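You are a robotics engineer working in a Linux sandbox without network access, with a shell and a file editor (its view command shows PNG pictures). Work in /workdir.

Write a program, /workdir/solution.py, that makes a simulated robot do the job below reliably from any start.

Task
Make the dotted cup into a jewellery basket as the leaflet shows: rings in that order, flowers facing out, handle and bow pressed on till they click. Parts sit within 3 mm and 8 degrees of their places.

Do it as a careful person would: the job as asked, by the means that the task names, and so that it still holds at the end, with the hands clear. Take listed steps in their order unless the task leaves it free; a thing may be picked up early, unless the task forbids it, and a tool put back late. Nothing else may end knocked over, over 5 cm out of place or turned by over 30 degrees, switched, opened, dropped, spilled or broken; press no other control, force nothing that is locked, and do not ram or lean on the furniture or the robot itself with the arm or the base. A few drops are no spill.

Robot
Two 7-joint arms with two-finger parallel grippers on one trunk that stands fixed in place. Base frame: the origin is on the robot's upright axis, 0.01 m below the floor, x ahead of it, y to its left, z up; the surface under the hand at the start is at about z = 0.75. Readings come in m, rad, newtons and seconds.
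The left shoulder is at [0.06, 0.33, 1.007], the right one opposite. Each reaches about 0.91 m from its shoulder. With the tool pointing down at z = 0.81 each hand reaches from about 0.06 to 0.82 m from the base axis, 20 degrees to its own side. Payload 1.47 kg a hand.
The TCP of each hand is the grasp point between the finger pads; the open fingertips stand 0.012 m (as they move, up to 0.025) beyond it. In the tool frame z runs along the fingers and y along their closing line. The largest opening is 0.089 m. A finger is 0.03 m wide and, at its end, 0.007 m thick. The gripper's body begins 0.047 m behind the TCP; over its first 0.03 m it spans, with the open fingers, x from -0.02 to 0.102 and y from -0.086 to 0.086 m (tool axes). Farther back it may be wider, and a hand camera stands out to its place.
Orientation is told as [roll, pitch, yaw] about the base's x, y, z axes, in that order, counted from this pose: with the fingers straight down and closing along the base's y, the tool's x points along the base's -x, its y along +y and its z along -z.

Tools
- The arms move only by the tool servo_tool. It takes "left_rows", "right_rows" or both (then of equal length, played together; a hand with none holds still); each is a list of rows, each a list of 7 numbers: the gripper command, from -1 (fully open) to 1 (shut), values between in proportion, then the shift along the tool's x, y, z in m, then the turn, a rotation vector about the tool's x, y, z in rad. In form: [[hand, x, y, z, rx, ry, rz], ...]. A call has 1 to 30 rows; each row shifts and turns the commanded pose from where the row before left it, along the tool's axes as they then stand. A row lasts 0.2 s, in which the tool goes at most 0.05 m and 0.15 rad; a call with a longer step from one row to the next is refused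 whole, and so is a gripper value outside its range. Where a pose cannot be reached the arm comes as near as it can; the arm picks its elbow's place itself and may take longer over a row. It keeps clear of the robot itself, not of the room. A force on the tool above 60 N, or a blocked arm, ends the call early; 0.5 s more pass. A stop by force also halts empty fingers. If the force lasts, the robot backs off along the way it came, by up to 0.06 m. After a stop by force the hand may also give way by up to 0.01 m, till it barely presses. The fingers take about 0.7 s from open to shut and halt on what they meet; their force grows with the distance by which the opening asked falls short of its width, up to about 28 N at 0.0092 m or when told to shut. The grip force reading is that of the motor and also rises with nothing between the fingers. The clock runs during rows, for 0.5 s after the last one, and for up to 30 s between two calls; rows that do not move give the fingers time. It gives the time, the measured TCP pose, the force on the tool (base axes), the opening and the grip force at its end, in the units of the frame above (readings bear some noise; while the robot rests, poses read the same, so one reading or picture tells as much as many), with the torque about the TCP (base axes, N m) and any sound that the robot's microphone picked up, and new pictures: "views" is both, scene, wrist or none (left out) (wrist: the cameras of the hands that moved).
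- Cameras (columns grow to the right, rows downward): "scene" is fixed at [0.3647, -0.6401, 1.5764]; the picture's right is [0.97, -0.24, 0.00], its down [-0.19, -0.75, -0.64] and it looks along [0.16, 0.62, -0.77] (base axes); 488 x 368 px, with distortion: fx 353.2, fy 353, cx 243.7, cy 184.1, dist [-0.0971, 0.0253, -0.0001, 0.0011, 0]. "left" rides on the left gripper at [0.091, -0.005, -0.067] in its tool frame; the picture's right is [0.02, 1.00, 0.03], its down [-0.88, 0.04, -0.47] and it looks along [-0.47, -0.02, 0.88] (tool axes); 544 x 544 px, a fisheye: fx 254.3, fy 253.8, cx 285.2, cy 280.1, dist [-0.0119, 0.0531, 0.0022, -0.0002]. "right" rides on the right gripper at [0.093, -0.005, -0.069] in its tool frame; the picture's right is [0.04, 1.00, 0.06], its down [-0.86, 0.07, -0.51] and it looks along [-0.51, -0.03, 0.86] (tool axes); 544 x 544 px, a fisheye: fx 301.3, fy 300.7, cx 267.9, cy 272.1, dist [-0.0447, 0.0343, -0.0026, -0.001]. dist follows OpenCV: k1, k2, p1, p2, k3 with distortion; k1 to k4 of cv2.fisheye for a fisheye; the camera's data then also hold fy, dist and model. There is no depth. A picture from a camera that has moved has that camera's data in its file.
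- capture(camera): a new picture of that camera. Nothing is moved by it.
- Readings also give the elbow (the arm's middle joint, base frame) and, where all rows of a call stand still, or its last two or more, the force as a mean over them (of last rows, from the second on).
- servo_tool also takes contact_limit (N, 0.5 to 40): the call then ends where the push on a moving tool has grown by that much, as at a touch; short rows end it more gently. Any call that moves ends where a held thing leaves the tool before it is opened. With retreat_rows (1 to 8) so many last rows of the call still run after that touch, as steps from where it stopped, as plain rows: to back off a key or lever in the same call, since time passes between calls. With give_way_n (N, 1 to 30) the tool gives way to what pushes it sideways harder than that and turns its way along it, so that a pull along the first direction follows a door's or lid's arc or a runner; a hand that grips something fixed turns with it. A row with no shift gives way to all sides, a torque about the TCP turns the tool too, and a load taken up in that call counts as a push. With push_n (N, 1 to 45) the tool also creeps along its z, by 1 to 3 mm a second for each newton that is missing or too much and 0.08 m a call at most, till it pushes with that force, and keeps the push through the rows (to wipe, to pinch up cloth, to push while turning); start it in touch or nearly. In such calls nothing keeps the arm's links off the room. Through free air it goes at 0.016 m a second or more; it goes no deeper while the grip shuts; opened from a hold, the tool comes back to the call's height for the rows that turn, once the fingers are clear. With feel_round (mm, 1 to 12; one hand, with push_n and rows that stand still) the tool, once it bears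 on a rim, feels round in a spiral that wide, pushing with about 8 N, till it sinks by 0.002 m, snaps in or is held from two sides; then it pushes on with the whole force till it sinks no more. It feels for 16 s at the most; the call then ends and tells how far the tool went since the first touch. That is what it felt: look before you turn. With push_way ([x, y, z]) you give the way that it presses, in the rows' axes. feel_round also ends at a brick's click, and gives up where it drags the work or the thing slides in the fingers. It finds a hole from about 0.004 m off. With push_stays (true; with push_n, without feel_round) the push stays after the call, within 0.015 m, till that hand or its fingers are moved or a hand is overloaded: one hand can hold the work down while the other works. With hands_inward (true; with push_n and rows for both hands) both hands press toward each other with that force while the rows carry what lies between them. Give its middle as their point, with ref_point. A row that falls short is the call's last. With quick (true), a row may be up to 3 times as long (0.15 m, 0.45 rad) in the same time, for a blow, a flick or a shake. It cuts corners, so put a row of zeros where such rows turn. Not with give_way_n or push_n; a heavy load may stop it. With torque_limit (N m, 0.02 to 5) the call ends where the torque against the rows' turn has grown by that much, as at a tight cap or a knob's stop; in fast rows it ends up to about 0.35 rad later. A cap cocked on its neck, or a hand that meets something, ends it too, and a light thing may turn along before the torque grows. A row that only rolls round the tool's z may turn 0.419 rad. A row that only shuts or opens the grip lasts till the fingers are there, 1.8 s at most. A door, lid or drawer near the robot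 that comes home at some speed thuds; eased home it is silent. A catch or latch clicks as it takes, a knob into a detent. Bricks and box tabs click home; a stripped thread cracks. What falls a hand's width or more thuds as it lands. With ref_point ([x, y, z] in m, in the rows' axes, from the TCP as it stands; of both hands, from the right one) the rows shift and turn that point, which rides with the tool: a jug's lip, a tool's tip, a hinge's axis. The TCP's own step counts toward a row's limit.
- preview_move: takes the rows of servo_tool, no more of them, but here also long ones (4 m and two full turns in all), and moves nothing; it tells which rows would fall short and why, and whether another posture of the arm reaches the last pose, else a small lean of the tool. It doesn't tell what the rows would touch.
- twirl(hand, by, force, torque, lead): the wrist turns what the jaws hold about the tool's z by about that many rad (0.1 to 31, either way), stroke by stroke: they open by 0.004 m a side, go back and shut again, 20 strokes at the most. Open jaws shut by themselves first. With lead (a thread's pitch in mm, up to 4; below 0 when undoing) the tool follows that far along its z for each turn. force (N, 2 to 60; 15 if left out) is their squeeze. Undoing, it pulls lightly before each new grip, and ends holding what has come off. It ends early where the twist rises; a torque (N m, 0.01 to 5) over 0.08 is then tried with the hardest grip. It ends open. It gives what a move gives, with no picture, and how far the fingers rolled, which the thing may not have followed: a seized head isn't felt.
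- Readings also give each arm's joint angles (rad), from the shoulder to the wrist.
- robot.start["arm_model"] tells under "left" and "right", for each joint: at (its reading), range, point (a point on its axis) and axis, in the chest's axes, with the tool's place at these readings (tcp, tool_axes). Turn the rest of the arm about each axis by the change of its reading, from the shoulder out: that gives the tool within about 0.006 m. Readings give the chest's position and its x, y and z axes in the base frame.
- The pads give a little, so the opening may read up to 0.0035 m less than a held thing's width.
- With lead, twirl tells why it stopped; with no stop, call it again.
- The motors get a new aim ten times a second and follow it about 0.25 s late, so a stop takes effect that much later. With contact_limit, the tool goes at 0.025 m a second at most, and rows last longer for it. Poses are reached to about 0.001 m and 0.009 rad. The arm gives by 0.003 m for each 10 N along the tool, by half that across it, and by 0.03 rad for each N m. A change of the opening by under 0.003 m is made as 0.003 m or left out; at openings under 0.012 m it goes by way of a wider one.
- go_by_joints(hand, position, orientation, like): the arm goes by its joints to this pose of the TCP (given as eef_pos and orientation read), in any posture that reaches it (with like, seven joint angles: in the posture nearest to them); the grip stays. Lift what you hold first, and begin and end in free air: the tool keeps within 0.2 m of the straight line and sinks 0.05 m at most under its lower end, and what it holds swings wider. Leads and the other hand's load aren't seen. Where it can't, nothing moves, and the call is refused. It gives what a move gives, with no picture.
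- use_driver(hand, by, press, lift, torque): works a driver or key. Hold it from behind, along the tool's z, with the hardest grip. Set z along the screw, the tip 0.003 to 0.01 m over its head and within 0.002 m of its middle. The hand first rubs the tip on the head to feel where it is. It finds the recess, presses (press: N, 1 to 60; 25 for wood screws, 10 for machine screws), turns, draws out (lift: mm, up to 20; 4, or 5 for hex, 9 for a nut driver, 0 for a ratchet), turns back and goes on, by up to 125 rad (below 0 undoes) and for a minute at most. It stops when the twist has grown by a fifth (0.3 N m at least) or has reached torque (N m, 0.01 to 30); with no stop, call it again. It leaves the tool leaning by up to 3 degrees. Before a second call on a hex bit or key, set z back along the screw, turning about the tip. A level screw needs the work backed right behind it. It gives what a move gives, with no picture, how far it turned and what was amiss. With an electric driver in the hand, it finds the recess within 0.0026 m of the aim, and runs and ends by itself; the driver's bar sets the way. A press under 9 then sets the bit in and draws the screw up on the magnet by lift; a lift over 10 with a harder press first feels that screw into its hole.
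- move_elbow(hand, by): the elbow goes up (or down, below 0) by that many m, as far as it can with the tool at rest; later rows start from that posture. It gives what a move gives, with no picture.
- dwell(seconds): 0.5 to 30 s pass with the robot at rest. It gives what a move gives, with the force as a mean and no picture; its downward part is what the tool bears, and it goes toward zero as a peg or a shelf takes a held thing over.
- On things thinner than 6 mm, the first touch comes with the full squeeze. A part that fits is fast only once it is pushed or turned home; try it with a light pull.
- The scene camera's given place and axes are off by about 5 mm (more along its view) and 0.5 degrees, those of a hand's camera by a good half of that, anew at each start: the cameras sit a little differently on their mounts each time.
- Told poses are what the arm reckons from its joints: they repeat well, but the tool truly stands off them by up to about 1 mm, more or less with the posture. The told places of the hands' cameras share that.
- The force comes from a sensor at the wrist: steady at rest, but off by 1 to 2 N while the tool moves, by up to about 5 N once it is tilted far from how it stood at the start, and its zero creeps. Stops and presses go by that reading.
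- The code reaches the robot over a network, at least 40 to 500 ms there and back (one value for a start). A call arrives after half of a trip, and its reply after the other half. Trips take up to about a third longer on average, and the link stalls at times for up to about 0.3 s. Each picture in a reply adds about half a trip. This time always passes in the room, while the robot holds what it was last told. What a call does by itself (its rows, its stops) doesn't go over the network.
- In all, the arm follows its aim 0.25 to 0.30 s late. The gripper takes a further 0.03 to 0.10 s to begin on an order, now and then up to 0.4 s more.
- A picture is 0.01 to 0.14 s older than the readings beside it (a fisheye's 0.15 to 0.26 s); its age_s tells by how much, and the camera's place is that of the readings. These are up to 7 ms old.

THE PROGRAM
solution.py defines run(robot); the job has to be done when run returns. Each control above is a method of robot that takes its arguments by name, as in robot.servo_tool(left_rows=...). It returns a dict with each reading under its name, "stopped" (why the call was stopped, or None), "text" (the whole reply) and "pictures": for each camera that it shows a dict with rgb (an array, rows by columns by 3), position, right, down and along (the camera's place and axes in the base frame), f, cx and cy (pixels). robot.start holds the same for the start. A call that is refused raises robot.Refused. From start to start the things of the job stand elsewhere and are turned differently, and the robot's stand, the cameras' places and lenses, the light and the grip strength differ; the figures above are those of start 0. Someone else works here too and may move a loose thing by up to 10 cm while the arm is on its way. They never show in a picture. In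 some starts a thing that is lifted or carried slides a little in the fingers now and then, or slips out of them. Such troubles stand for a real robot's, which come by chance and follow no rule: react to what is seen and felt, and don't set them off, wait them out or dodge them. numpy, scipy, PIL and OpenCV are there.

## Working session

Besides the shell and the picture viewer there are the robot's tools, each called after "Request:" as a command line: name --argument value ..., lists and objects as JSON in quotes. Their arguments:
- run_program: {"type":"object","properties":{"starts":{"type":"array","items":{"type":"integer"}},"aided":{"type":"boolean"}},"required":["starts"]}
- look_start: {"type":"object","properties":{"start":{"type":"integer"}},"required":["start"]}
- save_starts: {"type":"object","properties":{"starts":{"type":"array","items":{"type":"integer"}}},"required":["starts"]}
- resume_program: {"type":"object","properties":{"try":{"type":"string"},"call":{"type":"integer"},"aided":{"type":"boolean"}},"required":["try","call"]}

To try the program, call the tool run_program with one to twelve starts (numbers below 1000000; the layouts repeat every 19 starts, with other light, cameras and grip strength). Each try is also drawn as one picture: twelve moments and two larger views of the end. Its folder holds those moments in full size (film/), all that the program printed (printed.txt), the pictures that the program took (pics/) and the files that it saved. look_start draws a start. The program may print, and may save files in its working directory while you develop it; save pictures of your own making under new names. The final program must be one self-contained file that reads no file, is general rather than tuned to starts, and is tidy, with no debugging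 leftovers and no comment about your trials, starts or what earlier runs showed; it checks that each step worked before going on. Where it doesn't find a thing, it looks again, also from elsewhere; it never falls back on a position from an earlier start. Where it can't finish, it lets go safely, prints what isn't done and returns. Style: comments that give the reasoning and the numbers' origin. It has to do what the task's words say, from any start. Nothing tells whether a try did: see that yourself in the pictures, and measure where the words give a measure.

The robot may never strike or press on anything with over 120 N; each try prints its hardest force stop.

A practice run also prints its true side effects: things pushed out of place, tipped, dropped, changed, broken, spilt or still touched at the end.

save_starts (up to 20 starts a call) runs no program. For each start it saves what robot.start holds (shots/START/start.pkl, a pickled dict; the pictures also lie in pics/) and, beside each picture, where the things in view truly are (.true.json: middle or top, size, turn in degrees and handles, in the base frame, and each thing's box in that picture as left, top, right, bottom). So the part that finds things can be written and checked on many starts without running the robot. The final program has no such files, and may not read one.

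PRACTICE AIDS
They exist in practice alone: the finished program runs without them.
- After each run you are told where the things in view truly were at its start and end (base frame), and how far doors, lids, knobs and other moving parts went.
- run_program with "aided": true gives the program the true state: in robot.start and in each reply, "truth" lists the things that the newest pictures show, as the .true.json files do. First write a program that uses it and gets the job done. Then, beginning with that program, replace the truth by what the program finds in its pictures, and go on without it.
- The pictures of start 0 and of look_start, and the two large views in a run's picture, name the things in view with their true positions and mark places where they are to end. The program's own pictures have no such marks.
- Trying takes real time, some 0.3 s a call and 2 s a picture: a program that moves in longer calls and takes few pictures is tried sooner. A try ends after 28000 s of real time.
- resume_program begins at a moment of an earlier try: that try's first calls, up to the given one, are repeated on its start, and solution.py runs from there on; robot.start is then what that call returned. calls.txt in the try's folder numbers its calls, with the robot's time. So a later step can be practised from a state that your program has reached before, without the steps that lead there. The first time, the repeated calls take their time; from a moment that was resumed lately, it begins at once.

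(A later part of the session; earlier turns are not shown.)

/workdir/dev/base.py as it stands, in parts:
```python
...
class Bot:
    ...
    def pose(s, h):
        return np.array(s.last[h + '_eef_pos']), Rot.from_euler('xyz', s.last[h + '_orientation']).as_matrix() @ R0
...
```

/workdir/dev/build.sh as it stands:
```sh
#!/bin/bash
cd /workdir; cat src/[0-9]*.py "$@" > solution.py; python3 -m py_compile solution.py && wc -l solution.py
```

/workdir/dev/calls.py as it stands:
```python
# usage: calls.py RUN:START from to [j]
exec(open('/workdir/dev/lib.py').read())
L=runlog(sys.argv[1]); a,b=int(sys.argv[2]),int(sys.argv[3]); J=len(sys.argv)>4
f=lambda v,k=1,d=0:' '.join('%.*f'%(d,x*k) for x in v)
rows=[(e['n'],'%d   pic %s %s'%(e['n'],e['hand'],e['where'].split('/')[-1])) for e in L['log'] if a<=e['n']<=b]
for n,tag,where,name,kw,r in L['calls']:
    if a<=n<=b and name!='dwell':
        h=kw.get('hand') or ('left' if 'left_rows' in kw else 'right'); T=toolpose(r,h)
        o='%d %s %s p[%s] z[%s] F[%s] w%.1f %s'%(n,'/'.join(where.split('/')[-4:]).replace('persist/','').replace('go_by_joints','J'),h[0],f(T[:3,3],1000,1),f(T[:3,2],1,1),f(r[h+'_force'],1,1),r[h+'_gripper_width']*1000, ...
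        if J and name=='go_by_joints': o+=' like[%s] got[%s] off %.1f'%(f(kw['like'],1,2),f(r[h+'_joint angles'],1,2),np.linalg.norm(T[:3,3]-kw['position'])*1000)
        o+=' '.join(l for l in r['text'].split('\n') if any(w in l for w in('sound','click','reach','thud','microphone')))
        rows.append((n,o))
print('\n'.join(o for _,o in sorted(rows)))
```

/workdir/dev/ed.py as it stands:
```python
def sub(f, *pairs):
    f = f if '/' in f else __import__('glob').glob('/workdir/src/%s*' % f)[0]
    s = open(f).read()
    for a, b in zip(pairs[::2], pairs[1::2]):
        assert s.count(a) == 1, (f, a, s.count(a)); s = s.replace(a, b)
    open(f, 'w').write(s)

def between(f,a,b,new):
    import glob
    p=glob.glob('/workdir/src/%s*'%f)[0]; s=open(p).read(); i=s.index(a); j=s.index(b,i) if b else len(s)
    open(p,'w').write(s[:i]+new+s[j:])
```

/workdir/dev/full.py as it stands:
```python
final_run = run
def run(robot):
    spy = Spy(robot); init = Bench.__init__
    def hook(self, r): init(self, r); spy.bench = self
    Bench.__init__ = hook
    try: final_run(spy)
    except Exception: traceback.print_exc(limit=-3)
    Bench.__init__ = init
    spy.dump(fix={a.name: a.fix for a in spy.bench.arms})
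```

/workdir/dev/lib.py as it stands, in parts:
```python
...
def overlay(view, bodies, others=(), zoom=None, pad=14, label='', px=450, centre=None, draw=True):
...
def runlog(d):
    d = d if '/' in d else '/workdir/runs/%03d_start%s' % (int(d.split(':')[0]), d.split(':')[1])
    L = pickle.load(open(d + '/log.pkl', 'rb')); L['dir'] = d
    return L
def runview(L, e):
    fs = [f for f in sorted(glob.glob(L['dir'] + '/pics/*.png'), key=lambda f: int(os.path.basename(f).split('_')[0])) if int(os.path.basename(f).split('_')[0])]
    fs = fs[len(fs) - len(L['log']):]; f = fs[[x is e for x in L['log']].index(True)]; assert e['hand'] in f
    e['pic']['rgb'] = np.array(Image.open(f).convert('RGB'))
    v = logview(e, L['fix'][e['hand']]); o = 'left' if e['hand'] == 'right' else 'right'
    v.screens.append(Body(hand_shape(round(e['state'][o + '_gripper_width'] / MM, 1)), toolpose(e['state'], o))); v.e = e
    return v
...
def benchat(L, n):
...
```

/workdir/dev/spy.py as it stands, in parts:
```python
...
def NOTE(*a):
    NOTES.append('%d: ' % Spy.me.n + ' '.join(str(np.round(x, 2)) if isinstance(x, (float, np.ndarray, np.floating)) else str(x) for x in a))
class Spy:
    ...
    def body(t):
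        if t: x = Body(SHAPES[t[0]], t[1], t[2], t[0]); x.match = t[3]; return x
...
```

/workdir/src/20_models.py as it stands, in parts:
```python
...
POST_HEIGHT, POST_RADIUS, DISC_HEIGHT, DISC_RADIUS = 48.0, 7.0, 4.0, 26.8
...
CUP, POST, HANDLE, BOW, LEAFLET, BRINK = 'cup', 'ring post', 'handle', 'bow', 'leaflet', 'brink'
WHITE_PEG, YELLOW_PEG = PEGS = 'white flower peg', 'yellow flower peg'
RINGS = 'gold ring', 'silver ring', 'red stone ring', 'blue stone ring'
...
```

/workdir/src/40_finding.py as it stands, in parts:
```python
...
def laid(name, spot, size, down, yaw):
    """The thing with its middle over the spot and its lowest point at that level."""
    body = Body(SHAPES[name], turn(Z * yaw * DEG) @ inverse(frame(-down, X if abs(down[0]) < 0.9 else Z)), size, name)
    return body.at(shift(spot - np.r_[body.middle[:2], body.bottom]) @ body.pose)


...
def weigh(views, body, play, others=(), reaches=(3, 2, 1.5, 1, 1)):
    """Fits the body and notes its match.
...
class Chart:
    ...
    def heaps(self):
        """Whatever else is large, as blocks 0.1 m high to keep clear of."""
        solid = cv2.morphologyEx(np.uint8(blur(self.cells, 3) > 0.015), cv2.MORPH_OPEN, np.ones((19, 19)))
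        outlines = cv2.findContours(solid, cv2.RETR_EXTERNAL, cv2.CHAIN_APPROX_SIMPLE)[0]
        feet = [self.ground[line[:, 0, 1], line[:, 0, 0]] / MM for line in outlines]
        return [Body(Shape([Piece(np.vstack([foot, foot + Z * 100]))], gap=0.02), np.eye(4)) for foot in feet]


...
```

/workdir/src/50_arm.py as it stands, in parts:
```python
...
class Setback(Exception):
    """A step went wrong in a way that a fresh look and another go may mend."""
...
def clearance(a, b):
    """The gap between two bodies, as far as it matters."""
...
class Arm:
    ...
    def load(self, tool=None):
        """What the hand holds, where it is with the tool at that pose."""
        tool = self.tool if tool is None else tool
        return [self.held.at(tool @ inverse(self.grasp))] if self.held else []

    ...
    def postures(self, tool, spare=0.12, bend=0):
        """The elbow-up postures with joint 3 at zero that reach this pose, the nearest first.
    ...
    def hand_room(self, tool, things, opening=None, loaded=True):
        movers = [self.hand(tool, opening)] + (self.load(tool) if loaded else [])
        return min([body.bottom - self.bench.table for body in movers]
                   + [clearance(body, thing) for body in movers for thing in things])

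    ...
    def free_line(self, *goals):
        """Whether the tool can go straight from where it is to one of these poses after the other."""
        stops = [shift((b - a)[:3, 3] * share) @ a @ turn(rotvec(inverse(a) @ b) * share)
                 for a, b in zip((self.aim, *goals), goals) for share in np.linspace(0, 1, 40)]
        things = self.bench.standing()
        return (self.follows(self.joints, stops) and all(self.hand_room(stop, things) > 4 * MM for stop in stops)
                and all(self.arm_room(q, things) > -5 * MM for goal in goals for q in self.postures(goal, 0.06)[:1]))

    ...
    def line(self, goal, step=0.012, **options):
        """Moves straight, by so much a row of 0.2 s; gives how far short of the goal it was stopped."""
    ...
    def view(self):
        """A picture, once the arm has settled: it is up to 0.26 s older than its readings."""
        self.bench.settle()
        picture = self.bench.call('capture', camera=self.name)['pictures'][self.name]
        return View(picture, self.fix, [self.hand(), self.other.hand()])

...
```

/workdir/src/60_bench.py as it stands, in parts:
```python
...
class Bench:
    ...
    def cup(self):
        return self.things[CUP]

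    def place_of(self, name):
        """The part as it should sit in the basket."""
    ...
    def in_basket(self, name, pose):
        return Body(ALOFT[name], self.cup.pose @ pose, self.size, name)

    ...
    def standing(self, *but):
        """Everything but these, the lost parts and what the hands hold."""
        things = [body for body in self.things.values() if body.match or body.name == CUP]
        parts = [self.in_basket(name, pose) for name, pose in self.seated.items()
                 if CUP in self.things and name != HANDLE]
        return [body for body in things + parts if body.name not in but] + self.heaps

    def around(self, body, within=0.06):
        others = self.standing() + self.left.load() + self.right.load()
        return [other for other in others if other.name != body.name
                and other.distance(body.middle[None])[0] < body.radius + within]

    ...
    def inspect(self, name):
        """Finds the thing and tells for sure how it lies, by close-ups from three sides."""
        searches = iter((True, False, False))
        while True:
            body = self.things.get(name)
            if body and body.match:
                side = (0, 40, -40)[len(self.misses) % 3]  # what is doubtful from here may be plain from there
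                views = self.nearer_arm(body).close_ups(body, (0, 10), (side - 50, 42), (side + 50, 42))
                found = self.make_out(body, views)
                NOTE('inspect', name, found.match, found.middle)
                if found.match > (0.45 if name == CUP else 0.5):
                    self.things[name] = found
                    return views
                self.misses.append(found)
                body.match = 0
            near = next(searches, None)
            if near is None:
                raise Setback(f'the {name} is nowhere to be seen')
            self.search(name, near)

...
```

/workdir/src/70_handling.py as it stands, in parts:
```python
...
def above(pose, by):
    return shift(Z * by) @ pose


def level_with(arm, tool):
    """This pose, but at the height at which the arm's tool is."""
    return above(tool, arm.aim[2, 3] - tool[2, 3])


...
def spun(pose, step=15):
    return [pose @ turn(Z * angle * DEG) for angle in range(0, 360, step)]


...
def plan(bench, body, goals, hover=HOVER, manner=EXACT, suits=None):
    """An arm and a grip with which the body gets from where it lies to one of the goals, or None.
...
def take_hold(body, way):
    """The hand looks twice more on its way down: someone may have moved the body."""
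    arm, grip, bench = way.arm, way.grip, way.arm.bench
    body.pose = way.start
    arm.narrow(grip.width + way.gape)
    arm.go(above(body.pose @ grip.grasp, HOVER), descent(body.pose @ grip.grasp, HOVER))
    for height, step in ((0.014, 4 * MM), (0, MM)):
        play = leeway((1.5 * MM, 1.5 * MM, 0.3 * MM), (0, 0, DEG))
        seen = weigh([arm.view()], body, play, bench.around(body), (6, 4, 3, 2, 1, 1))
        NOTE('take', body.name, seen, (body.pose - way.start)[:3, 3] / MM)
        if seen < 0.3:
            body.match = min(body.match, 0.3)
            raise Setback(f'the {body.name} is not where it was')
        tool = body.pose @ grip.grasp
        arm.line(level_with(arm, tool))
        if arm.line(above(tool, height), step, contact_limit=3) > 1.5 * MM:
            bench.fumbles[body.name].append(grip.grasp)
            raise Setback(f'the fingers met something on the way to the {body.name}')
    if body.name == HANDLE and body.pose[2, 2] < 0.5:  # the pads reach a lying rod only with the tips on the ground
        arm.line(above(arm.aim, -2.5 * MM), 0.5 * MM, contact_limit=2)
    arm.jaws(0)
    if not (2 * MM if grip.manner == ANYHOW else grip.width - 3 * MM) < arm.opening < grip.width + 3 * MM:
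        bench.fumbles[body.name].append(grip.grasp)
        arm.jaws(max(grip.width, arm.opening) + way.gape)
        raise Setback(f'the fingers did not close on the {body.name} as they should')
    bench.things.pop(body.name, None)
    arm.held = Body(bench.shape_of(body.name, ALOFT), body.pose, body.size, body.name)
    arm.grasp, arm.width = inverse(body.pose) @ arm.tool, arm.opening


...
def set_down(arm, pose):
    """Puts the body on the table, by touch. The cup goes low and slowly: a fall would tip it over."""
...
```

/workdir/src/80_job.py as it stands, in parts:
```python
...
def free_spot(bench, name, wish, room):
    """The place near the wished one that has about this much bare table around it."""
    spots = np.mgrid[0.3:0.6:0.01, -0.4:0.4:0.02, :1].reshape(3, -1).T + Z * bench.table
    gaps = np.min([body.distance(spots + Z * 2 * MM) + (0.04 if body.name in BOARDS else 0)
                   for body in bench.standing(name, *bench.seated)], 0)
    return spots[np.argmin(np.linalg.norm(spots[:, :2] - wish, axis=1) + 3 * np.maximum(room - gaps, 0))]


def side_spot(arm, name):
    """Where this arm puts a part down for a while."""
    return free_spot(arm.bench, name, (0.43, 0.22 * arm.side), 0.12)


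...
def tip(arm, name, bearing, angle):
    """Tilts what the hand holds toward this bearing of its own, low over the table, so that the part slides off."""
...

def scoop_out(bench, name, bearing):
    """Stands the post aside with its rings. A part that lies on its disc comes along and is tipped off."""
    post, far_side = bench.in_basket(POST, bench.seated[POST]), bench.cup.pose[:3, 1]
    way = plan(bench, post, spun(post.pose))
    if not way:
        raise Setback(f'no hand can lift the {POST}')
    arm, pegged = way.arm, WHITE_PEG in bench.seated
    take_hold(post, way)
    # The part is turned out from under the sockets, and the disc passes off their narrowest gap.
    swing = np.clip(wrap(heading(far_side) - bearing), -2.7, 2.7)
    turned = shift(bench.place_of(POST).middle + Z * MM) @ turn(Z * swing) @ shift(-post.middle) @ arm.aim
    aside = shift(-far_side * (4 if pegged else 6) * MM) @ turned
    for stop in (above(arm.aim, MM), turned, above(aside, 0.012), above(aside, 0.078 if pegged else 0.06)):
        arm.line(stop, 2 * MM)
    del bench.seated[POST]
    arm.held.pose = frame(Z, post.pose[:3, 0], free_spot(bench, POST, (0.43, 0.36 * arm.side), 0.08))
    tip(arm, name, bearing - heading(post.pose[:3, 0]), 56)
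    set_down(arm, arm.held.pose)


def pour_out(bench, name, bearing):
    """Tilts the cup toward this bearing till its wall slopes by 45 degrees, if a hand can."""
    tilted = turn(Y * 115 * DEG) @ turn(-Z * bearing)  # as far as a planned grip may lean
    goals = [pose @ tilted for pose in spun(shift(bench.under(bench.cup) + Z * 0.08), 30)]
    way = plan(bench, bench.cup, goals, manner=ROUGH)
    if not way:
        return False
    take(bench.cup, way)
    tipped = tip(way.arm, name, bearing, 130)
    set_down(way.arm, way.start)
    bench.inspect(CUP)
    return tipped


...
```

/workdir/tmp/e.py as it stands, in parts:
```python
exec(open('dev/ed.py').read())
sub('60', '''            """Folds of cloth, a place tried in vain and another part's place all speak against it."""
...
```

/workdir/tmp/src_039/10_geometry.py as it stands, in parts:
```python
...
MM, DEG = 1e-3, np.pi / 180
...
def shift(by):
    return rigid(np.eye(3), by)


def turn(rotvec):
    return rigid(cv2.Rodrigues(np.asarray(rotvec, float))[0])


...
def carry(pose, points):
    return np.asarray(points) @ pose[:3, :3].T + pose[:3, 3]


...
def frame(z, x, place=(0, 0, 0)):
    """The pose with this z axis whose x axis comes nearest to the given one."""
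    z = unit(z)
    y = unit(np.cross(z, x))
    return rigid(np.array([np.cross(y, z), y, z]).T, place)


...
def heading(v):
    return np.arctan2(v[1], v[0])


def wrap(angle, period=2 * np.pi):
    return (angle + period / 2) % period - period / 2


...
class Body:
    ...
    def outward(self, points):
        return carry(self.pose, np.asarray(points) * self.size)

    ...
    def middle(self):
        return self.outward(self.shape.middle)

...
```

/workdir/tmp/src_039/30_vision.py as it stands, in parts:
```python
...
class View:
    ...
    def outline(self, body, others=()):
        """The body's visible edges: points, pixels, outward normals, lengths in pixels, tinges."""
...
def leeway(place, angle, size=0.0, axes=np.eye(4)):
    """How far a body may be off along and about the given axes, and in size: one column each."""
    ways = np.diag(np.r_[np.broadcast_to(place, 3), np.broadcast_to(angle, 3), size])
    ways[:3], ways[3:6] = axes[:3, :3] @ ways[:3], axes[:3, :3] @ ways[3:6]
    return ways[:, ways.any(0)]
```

```bash
cd /workdir; for s in 344 346 347 356; do echo == $s; grep -E "DROP|stray" runs/044_start$s/notes.txt | tr '\n' ';' | cut -c1-700; echo; n=$(grep -n DROP runs/044_start$s/notes.txt | tail -1 | cut -d: -f1); tail -n +$n runs/044_start$s/notes.txt | grep -E "SETBACK|inspect|take|insert" | head -16 | cut -c1-80; done
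```

```text
== 344
289: DROP gold ring 43.66 20.2;321: stray 22.38 1.0;554: DROP blue stone ring 139.44 19.68;586: stray 23.08 1.0;788: DROP red stone ring 4.59 18.7;816: stray 24.48 1.0;1027: DROP silver ring -86.13 23.71;1058: stray 44.76 1.0;1307: DROP white flower peg -76.74 16.55;1338: stray 47.22 1.0;1858: DROP yellow flower peg 58.35 21.6;1884: stray 68.53 1.0;

1861: SETBACK the yellow flower peg slipped out of the fingers
1888: take ring post 0.77 [-0.45 -0.25  0.03]
1892: take ring post 0.72 [-0.79 -0.37  0.09]
2040: take cup 0.65 [-0.61  0.17  0.  ]
2044: take cup 0.55 [-0.81  0.38  0.05]
2071: inspect cup 0.82 [ 0.42 -0.22  0.76]
2077: take cup 0.63 [ 0.54 -0.41  0.03]
2081: take cup 0.57 [ 0.45 -0.44  0.03]
2124: inspect cup 0.76 [ 0.42 -0.23  0.76]
2145: inspect yellow flower peg 0.59 [ 0.44 -0.17  0.74]
2156: inspect ring post 0.8 [ 0.41 -0.36  0.76]
2161: take ring post 0.8 [-0.25  0.11 -0.12]
2165: take ring post 0.79 [-0.65  0.44 -0.27]
2188: insert ring post 0.0 False
2212: take ring post 0.79 [-0.57  0.18  0.01]
2216: take ring post 0.71 [-0.96  0.25  0.06]
== 346
311: DROP gold ring -61.3 21.31;338: stray 35.66 1.0;640: DROP blue stone ring 128.8 23.75;667: stray 21.68 1.0;960: DROP red stone ring -63.46 24.99;991: stray 35.66 1.0;1235: DROP silver ring -108.75 17.08;1266: stray 18.31 1.0;1559: DROP white flower peg -105.09 22.29;1587: stray 46.85 1.0;2583: stray 81.12 1.0;2849: DROP yellow flower peg -173.29 22.72;2878: stray 59.44 1.0;2915: stray 58.04 1.0;2950: stray 59.44 1.0;

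2852: SETBACK the yellow flower peg slipped out of the fingers
2883: take ring post 0.77 [-0.44  0.29  0.09]
2887: take ring post 0.74 [-0.68  0.42  0.16]
2889: SETBACK the fingers met something on the way to the ring post
2919: take ring post 0.63 [-0.47  0.19  0.06]
2923: take ring post 0.66 [-0.84  0.42  0.07]
2925: SETBACK the fingers met something on the way to the ring post
2954: take ring post 0.61 [-0.25  0.47  0.05]
2958: take ring post 0.55 [-0.18  0.85  0.11]
2960: SETBACK the fingers met something on the way to the ring post
== 347
282: DROP gold ring -10.24 20.78;311: stray 25.17 1.0;545: DROP blue stone ring -136.15 25.96;572: stray 25.17 1.0;

548: SETBACK the blue stone ring slipped out of the fingers
576: take ring post 0.77 [-0.16 -0.78  0.01]
580: take ring post 0.71 [-0.47 -0.82  0.07]
620: inspect blue stone ring 0.92 [ 0.41 -0.38  0.74]
631: inspect ring post 0.84 [ 0.43 -0.36  0.75]
637: take ring post 0.85 [-0.01 -0.38 -0.01]
641: take ring post 0.87 [-0.07 -0.79 -0.06]
664: insert ring post 0.0 False
691: take ring post 0.77 [-0.83  0.39 -0.01]
695: take ring post 0.73 [-0.93  0.37 -0.06]
725: inspect blue stone ring 0.2 [ 0.41 -0.37  0.74]
748: inspect blue stone ring 0.31 [ 0.51 -0.27  0.75]
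806: inspect blue stone ring -0.06 [0.63 0.26 0.74]
863: inspect blue stone ring 0.5 [ 0.6  -0.11  0.75]
868: take blue stone ring 0.36 [-0.18 -1.35  0.03]
872: take blue stone ring 0.39 [-0.53 -2.24  0.06]
== 356
328: DROP gold ring -62.95 25.19;355: stray 22.38 1.0;592: DROP blue stone ring -37.19 18.47;623: stray 29.37 1.0;891: DROP red stone ring -168.23 24.86;920: stray 23.42 1.0;1246: stray 25.17 1.0;2143: stray 23.78 1.0;

894: SETBACK the red stone ring slipped out of the fingers
924: take ring post 0.8 [-0.43 -0.71  0.03]
928: take ring post 0.73 [-0.35 -0.73  0.13]
966: inspect red stone ring 0.25 [ 0.58 -0.38  0.76]
1024: inspect red stone ring 0.85 [ 0.41 -0.37  0.74]
1034: inspect ring post 0.82 [ 0.43 -0.36  0.76]
1039: take ring post 0.85 [-0.33 -0.1  -0.02]
1043: take ring post 0.82 [-0.14  0.06  0.03]
1066: insert ring post 0.79 False
1090: inspect red stone ring 0.1 [ 0.42 -0.36  0.76]
1112: inspect red stone ring 0.4 [ 0.6  -0.21  0.75]
1171: inspect red stone ring 0.49 [0.61 0.21 0.75]
1234: inspect red stone ring 0.4 [0.67 0.41 0.75]
1234: SETBACK the red stone ring is nowhere to be seen
1250: take ring post 0.81 [-0.38 -0.71  0.05]
1254: take ring post 0.71 [-0.5  -0.84  0.17]
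```

```bash
cd /workdir && python3 - <<'E'
exec(open('/workdir/dev/lib.py').read())
import re
for r in ('44:344','44:346','44:347','44:356'):
    L=runlog(r); ns=[c[0] for c in L['calls'] if '/tip/line' in c[2]]
    sc=[c[0] for c in L['calls'] if c[2].endswith('scoop_out/line')]; po=[c[0] for c in L['calls'] if 'pour_out/take/take_hold/jaws' in c[2]]
    print(r,'scoops',[n for n in sc if n-1 not in sc],'pours',po,'tips',[(n,sum(n<=m<n+30 for m in ns)) for n in ns if n-1 not in ns])
D=collections.defaultdict(list)
for d in glob.glob('runs/03[1-5]_start*')+glob.glob('runs/029_start*'):
    for name,m in re.findall(r'inspect ([a-z ]+) (-?[\d.]+)',open(d+'/notes.txt').read()): D[name].append(float(m))
for k,v in D.items(): print(k,len(v),[x for x in sorted(v) if x>0.4][:16])
E
```

```text
44:344 scoops [333, 601, 828, 1070, 1353, 1896] pours [1506, 1544, 1582, 2047, 2084] tips [(337, 17), (606, 17), (832, 17), (1074, 17), (1357, 17), (1586, 16), (1901, 17), (2088, 16)]
44:346 scoops [350, 679, 1006, 1281, 1599, 2595] pours [1742, 1901, 2070, 2235] tips [(354, 17), (684, 17), (1010, 17), (1286, 17), (1748, 17), (1905, 17), (2074, 17), (2239, 16), (2600, 17)]
44:347 scoops [323, 584] pours [] tips [(327, 17)]
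44:356 scoops [367, 635, 932, 1258, 2155] pours [1427, 1623, 1824, 2321, 2515, 2712, 2914] tips [(371, 17), (639, 17), (1431, 17), (1629, 17), (1830, 17), (2325, 17), (2519, 17), (2718, 17), (2918, 17)]Traceback (most recent call last):
  File "<stdin>", line 9, in <module>
FileNotFoundError: [Errno 2] No such file or directory: 'runs/029_start314/notes.txt'
```

```bash
cd /workdir && cat > dev/e11.py <<'E'
exec(open('/workdir/dev/lib.py').read())
import re
for r,n,name in (('44:347',584,RINGS[3]),('44:356',932,RINGS[2]),('44:346',1599,WHITE_PEG)):
    L=runlog(r); n=max(c[0] for c in L['calls'] if c[2].endswith('scoop_out/line') and c[0]<n+10); b=benchat(L,n); arm=[a for a in b.arms if a.held][0]
    post=arm.load(arm.aim)[0]; bearing=heading(b.cup.pose[:3,1])-heading(post.pose[:3,0]); sp=side_spot(arm,name); out=''; print(arm.name,arm.joints,sp,arm.aim[:3,2])
    for yaw in (90, 60, 30, 0, -30, -60, -90, 120, -120,150,-150,180):
        poses = [shift(sp) @ turn(Z * yaw * arm.side * DEG) @ turn(Y * tilt * DEG) @ turn(-Z * bearing) for tilt in np.linspace(0, 56, 9)]
        tools = [above(pose @ arm.grasp, 0.008 - arm.hand_room(pose @ arm.grasp, [])) for pose in poses]
        stops = [level_with(arm, tools[0]), *tools, *[above(tool, 0.03) for tool in tools[::-2]]]
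        out+=' %d:%d%d%d'%(yaw,arm.free_line(*stops[:1]),arm.free_line(*stops[:10]),arm.free_line(*stops))
    print(out, arm.hand_room(arm.aim,b.standing())/MM, [(x.name,round(clearance(post,x)/MM)) for x in b.standing() if clearance(post,x)<0.02], arm.postures(arm.aim,0.06))
D=collections.defaultdict(list)
for d in glob.glob('runs/03[1-5]_start*/notes.txt')+glob.glob('runs/029_start*/notes.txt'):
    for name,m in re.findall(r'inspect ([a-z ]+) (-?[\d.]+)',open(d).read()): D[name].append(float(m))
for k,v in D.items(): print(k,len(v),[x for x in sorted(v) if x>0.4][:16])
E
python3 dev/e11.py
```

```text
right [ 0.25   0.251  0.503  2.131 -0.168  0.798 -2.656] [ 0.41   -0.24    0.7306] [-0.     -0.0009 -1.    ]
 90:000 60:000 30:000 0:000 -30:000 -60:000 -90:000 120:000 -120:000 150:000 -150:000 180:000 14.290770267738896 [('cup', 14)] [array([ 0.7353,  0.2188,  0.    ,  2.1322, -0.0009,  0.7912, -2.7726])]
right [ 0.18   0.318  0.559  2.046 -0.23   0.84  -2.815] [ 0.43   -0.22    0.7352] [-0.0001 -0.0031 -1.    ]
 90:000 60:000 30:000 0:000 -30:000 -60:000 -90:000 120:000 -120:000 150:000 -150:000 180:000 16.770499353130816 [('cup', 17)] [array([ 0.71  ,  0.2658,  0.    ,  2.0575, -0.0032,  0.8203, -2.9752])]
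left [ 0.314  0.073  0.382  2.257 -0.037  0.813 -2.85 ] [0.46   0.24   0.7487] [-0.0003  0.0009 -1.    ]
 90:111 60:100 30:100 0:000 -30:000 -60:000 -90:000 120:100 -120:000 150:100 -150:000 180:000 10.689997669960517 [('cup', 11)] [array([ 0.6938,  0.0731,  0.    ,  2.2426, -0.0007,  0.8266, -2.874 ])]
cup 55 [0.64, 0.66, 0.68, 0.68, 0.69, 0.69, 0.7, 0.71, 0.71, 0.71, 0.73, 0.73, 0.73, 0.74, 0.74, 0.74]
gold ring 90 [0.76, 0.8, 0.82, 0.82, 0.82, 0.82, 0.82, 0.82, 0.84, 0.85, 0.86, 0.86, 0.86, 0.86, 0.86, 0.88]
silver ring 112 [0.47, 0.54, 0.77, 0.78, 0.8, 0.84, 0.84, 0.85, 0.85, 0.85, 0.85, 0.85, 0.85, 0.85, 0.86, 0.86]
red stone ring 91 [0.7, 0.71, 0.74, 0.79, 0.8, 0.82, 0.82, 0.82, 0.83, 0.83, 0.84, 0.85, 0.85, 0.85, 0.85, 0.85]
blue stone ring 94 [0.69, 0.74, 0.76, 0.78, 0.78, 0.79, 0.79, 0.81, 0.81, 0.81, 0.81, 0.82, 0.82, 0.83, 0.84, 0.84]
ring post 51 [0.63, 0.64, 0.85, 0.87, 0.88, 0.88, 0.89, 0.89, 0.89, 0.89, 0.89, 0.9, 0.9, 0.9, 0.9, 0.9]
white flower peg 58 [0.44, 0.59, 0.6, 0.63, 0.64, 0.64, 0.64, 0.64, 0.64, 0.65, 0.65, 0.65, 0.65, 0.65, 0.66, 0.66]
yellow flower peg 85 [0.53, 0.57, 0.58, 0.58, 0.58, 0.58, 0.59, 0.59, 0.59, 0.59, 0.59, 0.6, 0.61, 0.62, 0.63, 0.63]
handle 42 [0.83, 0.83, 0.84, 0.85, 0.85, 0.86, 0.86, 0.86, 0.86, 0.86, 0.87, 0.87, 0.88, 0.88, 0.88, 0.88]
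bow 65 [0.58, 0.61, 0.61, 0.61, 0.61, 0.61, 0.61, 0.62, 0.62, 0.62, 0.62, 0.63, 0.63, 0.63, 0.63, 0.64]
```

```bash
cd /workdir && grep -E "inspect cup" runs/044_start344/notes.txt; python3 dev/calls.py 44:344 1506 1520 | cut -c1-150;  grep -E "^2[2-4][0-9][0-9]" runs/044_start344/notes.txt | grep -E "yellow" | cut -c1-100
```

```text
87: inspect cup 0.11 [ 0.69 -0.09  0.76]
107: inspect cup 0.78 [ 0.62 -0.06  0.76]
1529: inspect cup 0.82 [ 0.42 -0.22  0.76]
1568: inspect cup 0.82 [ 0.42 -0.22  0.76]
1622: inspect cup 0.77 [ 0.42 -0.22  0.76]
2071: inspect cup 0.82 [ 0.42 -0.22  0.76]
2124: inspect cup 0.76 [ 0.42 -0.23  0.76]
1506 pour_out/take/take_hold/jaws r p[427.0 -261.6 795.3] z[0.6 0.3 -0.7] F[0.0 0.2 0.4] w4.3 
1507 trace/pour_out/take/line r p[427.0 -261.9 811.5] z[0.6 0.3 -0.7] F[-0.4 0.3 0.0] w4.3 
1509   pic right take
1510 pour_out/set_down/glide/line r p[427.1 -262.0 811.4] z[0.6 0.3 -0.7] F[-0.6 0.5 0.1] w4.3 
1512   pic right set_down
1513 trace/pour_out/set_down/line r p[427.1 -262.0 811.4] z[0.6 0.3 -0.7] F[-0.3 0.3 0.0] w4.3 
1514 trace/pour_out/set_down/line r p[426.7 -262.2 799.1] z[0.6 0.3 -0.7] F[-0.1 0.8 -0.4] w4.3 
1515 trace/pour_out/set_down/line r p[427.0 -263.0 794.8] z[0.6 0.3 -0.7] F[-0.4 0.5 0.5] w4.3 stopped in row 9 (right hand): the force on the tool ch
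1516 pour_out/set_down/let_go/jaws r p[426.9 -262.6 794.9] z[0.6 0.3 -0.7] F[0.2 0.4 0.0] w13.9 
1517 pour_out/set_down/let_go/line r p[427.2 -262.7 811.2] z[0.6 0.3 -0.7] F[0.0 0.6 0.5] w13.9 
1518 set_down/let_go/rise/line r p[426.6 -263.0 851.2] z[0.6 0.3 -0.7] F[-0.4 0.5 0.1] w13.9 
1519 inspect/close_ups/open_up/jaws r p[426.8 -262.9 851.0] z[0.6 0.3 -0.7] F[-0.3 0.5 0.4] w88.7 
1520 close_ups/look_at/travel/J r p[331.4 -212.7 815.7] z[0.3 0.1 -0.9] F[0.0 0.5 0.1] w88.7 
2360: inspect yellow flower peg 0.59 [ 0.44 -0.17  0.74]
2367: take yellow flower peg -0.25 [0. 0. 0.]
2367: SETBACK the yellow flower peg is not where it was
2381: inspect yellow flower peg 0.59 [ 0.44 -0.17  0.74]
2388: take yellow flower peg -0.25 [0. 0. 0.]
2388: SETBACK the yellow flower peg is not where it was
2402: inspect yellow flower peg 0.58 [ 0.44 -0.17  0.74]
2409: take yellow flower peg -0.25 [0. 0. 0.]
2409: SETBACK the yellow flower peg is not where it was
```

```bash
cd /workdir && grep -E "review cup" runs/044_start344/notes.txt | head -2; python3 - <<'E'
exec(open('/workdir/dev/lib.py').read())
L=runlog('44:344')
for n in (110,200):
    b=benchat(L,n); print(n,{k:x.middle[:2].round(2).tolist() for k,x in b.things.items()},[h.middle.round(2) for h in b.heaps])
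b=benchat(L,2366); e=[e for e in L['log'] if e['n']==2367][0]; v=runview(L,e); x=b.things[YELLOW_PEG]
es=[e for e in L['log'] if e['n']<=2360][-3:]
out=Image.new('RGB',(1600,400))
for k,w in enumerate([v]+[runview(L,e) for e in es]): out.paste(overlay(w,[x],b.around(x),pad=80 if k==0 else 20,px=400),(k*400,0))
out.save('tmp/a.png')
E
```

```text
244: review cup 0.73 [-0.21  0.09 -0.12] -88.4
248: review cup 0.72 [ 0.06 -0.13  0.1 ] -88.45
110 {'leaflet': [0.94, -0.12], 'brink': [0.14, 0.02], 'cup': [0.62, -0.06], 'ring board': [0.71, 0.15], 'trim board': [0.62, -0.29], 'ring post': [0.76, 0.16], 'handle': [0.66, -0.27], 'gold ring': [0.71, 0.15], 'silver ring': [0.7, 0.08], 'red stone ring': [0.63, 0.16], 'blue stone ring': [0.63, 0.09], 'bow': [0.67, -0.34], 'yellow flower peg': [0.6, -0.36], 'white flower peg': [0.51, -0.33]} [array([ 0.46, -0.76,  0.78])]
200 {'leaflet': [0.94, -0.12], 'brink': [0.14, 0.02], 'ring board': [0.71, 0.15], 'trim board': [0.62, -0.29], 'ring post': [0.76, 0.16], 'handle': [0.66, -0.27], 'gold ring': [0.7, 0.15], 'silver ring': [0.7, 0.08], 'red stone ring': [0.63, 0.16], 'blue stone ring': [0.63, 0.09], 'bow': [0.67, -0.34], 'yellow flower peg': [0.6, -0.36], 'white flower peg': [0.51, -0.33], 'cup': [0.42, 0.0]} [array([ 0.46, -0.76,  0.78])]
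```

View /workdir/tmp/a.png

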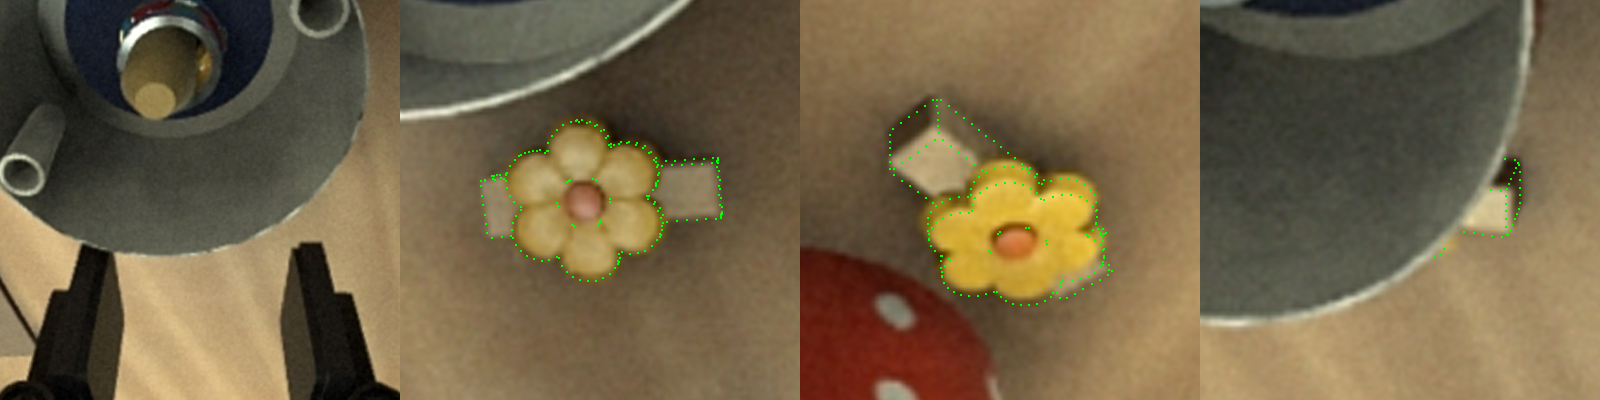

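```bash
cd /workdir && python3 - <<'E'
exec(open('dev/ed.py').read())
sub('70', '''        play = leeway((1.5 * MM, 1.5 * MM, 0.3 * MM), (0, 0, DEG))
        seen = weigh([arm.view()], body, play, bench.around(body), (6, 4, 3, 2, 1, 1))
        NOTE('take', body.name, seen, (body.pose - way.start)[:3, 3] / MM)
        if seen < 0.3:
            body.match = min(body.match, 0.3)
            raise Setback(f'the {body.name} is not where it was')
''', '''        view, others, play = arm.view(), bench.around(body), leeway((1.5 * MM, 1.5 * MM, 0.3 * MM), (0, 0, DEG))
        hidden = len(view.outline(body, others)[0]) < 0.3 * len(view.outline(body)[0])
        if not hidden and weigh([view], body, play, others, (6, 4, 3, 2, 1, 1)) < 0.3:
            raise Setback(f'the {body.name} is not where it was')
        NOTE('take', body.name, body.match, hidden, (body.pose - way.start)[:3, 3] / MM)
''')
sub('60', '''(0.45 if name == CUP else 0.5):''', '''(0.45 if name == CUP else 0.6 if name in RINGS else 0.5):''')
between('80', 'def scoop_out(', 'def pour_out(', '''def scoop_out(bench, name, bearing):
    """Stands the post aside with its rings. A part that lies on its disc comes along and is tipped off."""
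    post, far_side = bench.in_basket(POST, bench.seated[POST]), bench.cup.pose[:3, 1]
    lying_at = post.outward(Z * DISC_HEIGHT * MM) + carry(turn(Z * bearing), X * 0.02)
    bench.heaps.append(laid(name, lying_at, bench.size, -Z, 0))  # for the fingers to keep clear of
    way = plan(bench, post, spun(post.pose))
    bench.heaps.pop()
    if not way:
        raise Setback(f'no hand can lift the {POST}')
    arm, pegged = way.arm, WHITE_PEG in bench.seated
    take_hold(post, way)
    # The part is turned out from under the sockets, and the disc passes off their narrowest gap.
    swing = np.clip(wrap(heading(far_side) - bearing), -2.7, 2.7)
    aside, clear = -far_side * (4 if pegged else 6), 78 if pegged else 60
    tool = shift(-post.middle) @ arm.aim
    for by, angle in ((Z, 0), (Z, swing), (aside + Z * 12, swing), (aside + Z * clear, swing), (Z * clear, 0)):
        arm.line(shift(bench.place_of(POST).middle + by * MM) @ turn(Z * angle) @ tool, 2 * MM)
    del bench.seated[POST]
    arm.held.pose = frame(Z, post.pose[:3, 0], free_spot(bench, POST, (0.43, 0.36 * arm.side), 0.08))
    tip(arm, name, bearing - heading(post.pose[:3, 0]), 56)
    set_down(arm, arm.held.pose)


''')
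E
dev/build.sh dev/spy.py dev/full.py
```

```text
2340 solution.py
```

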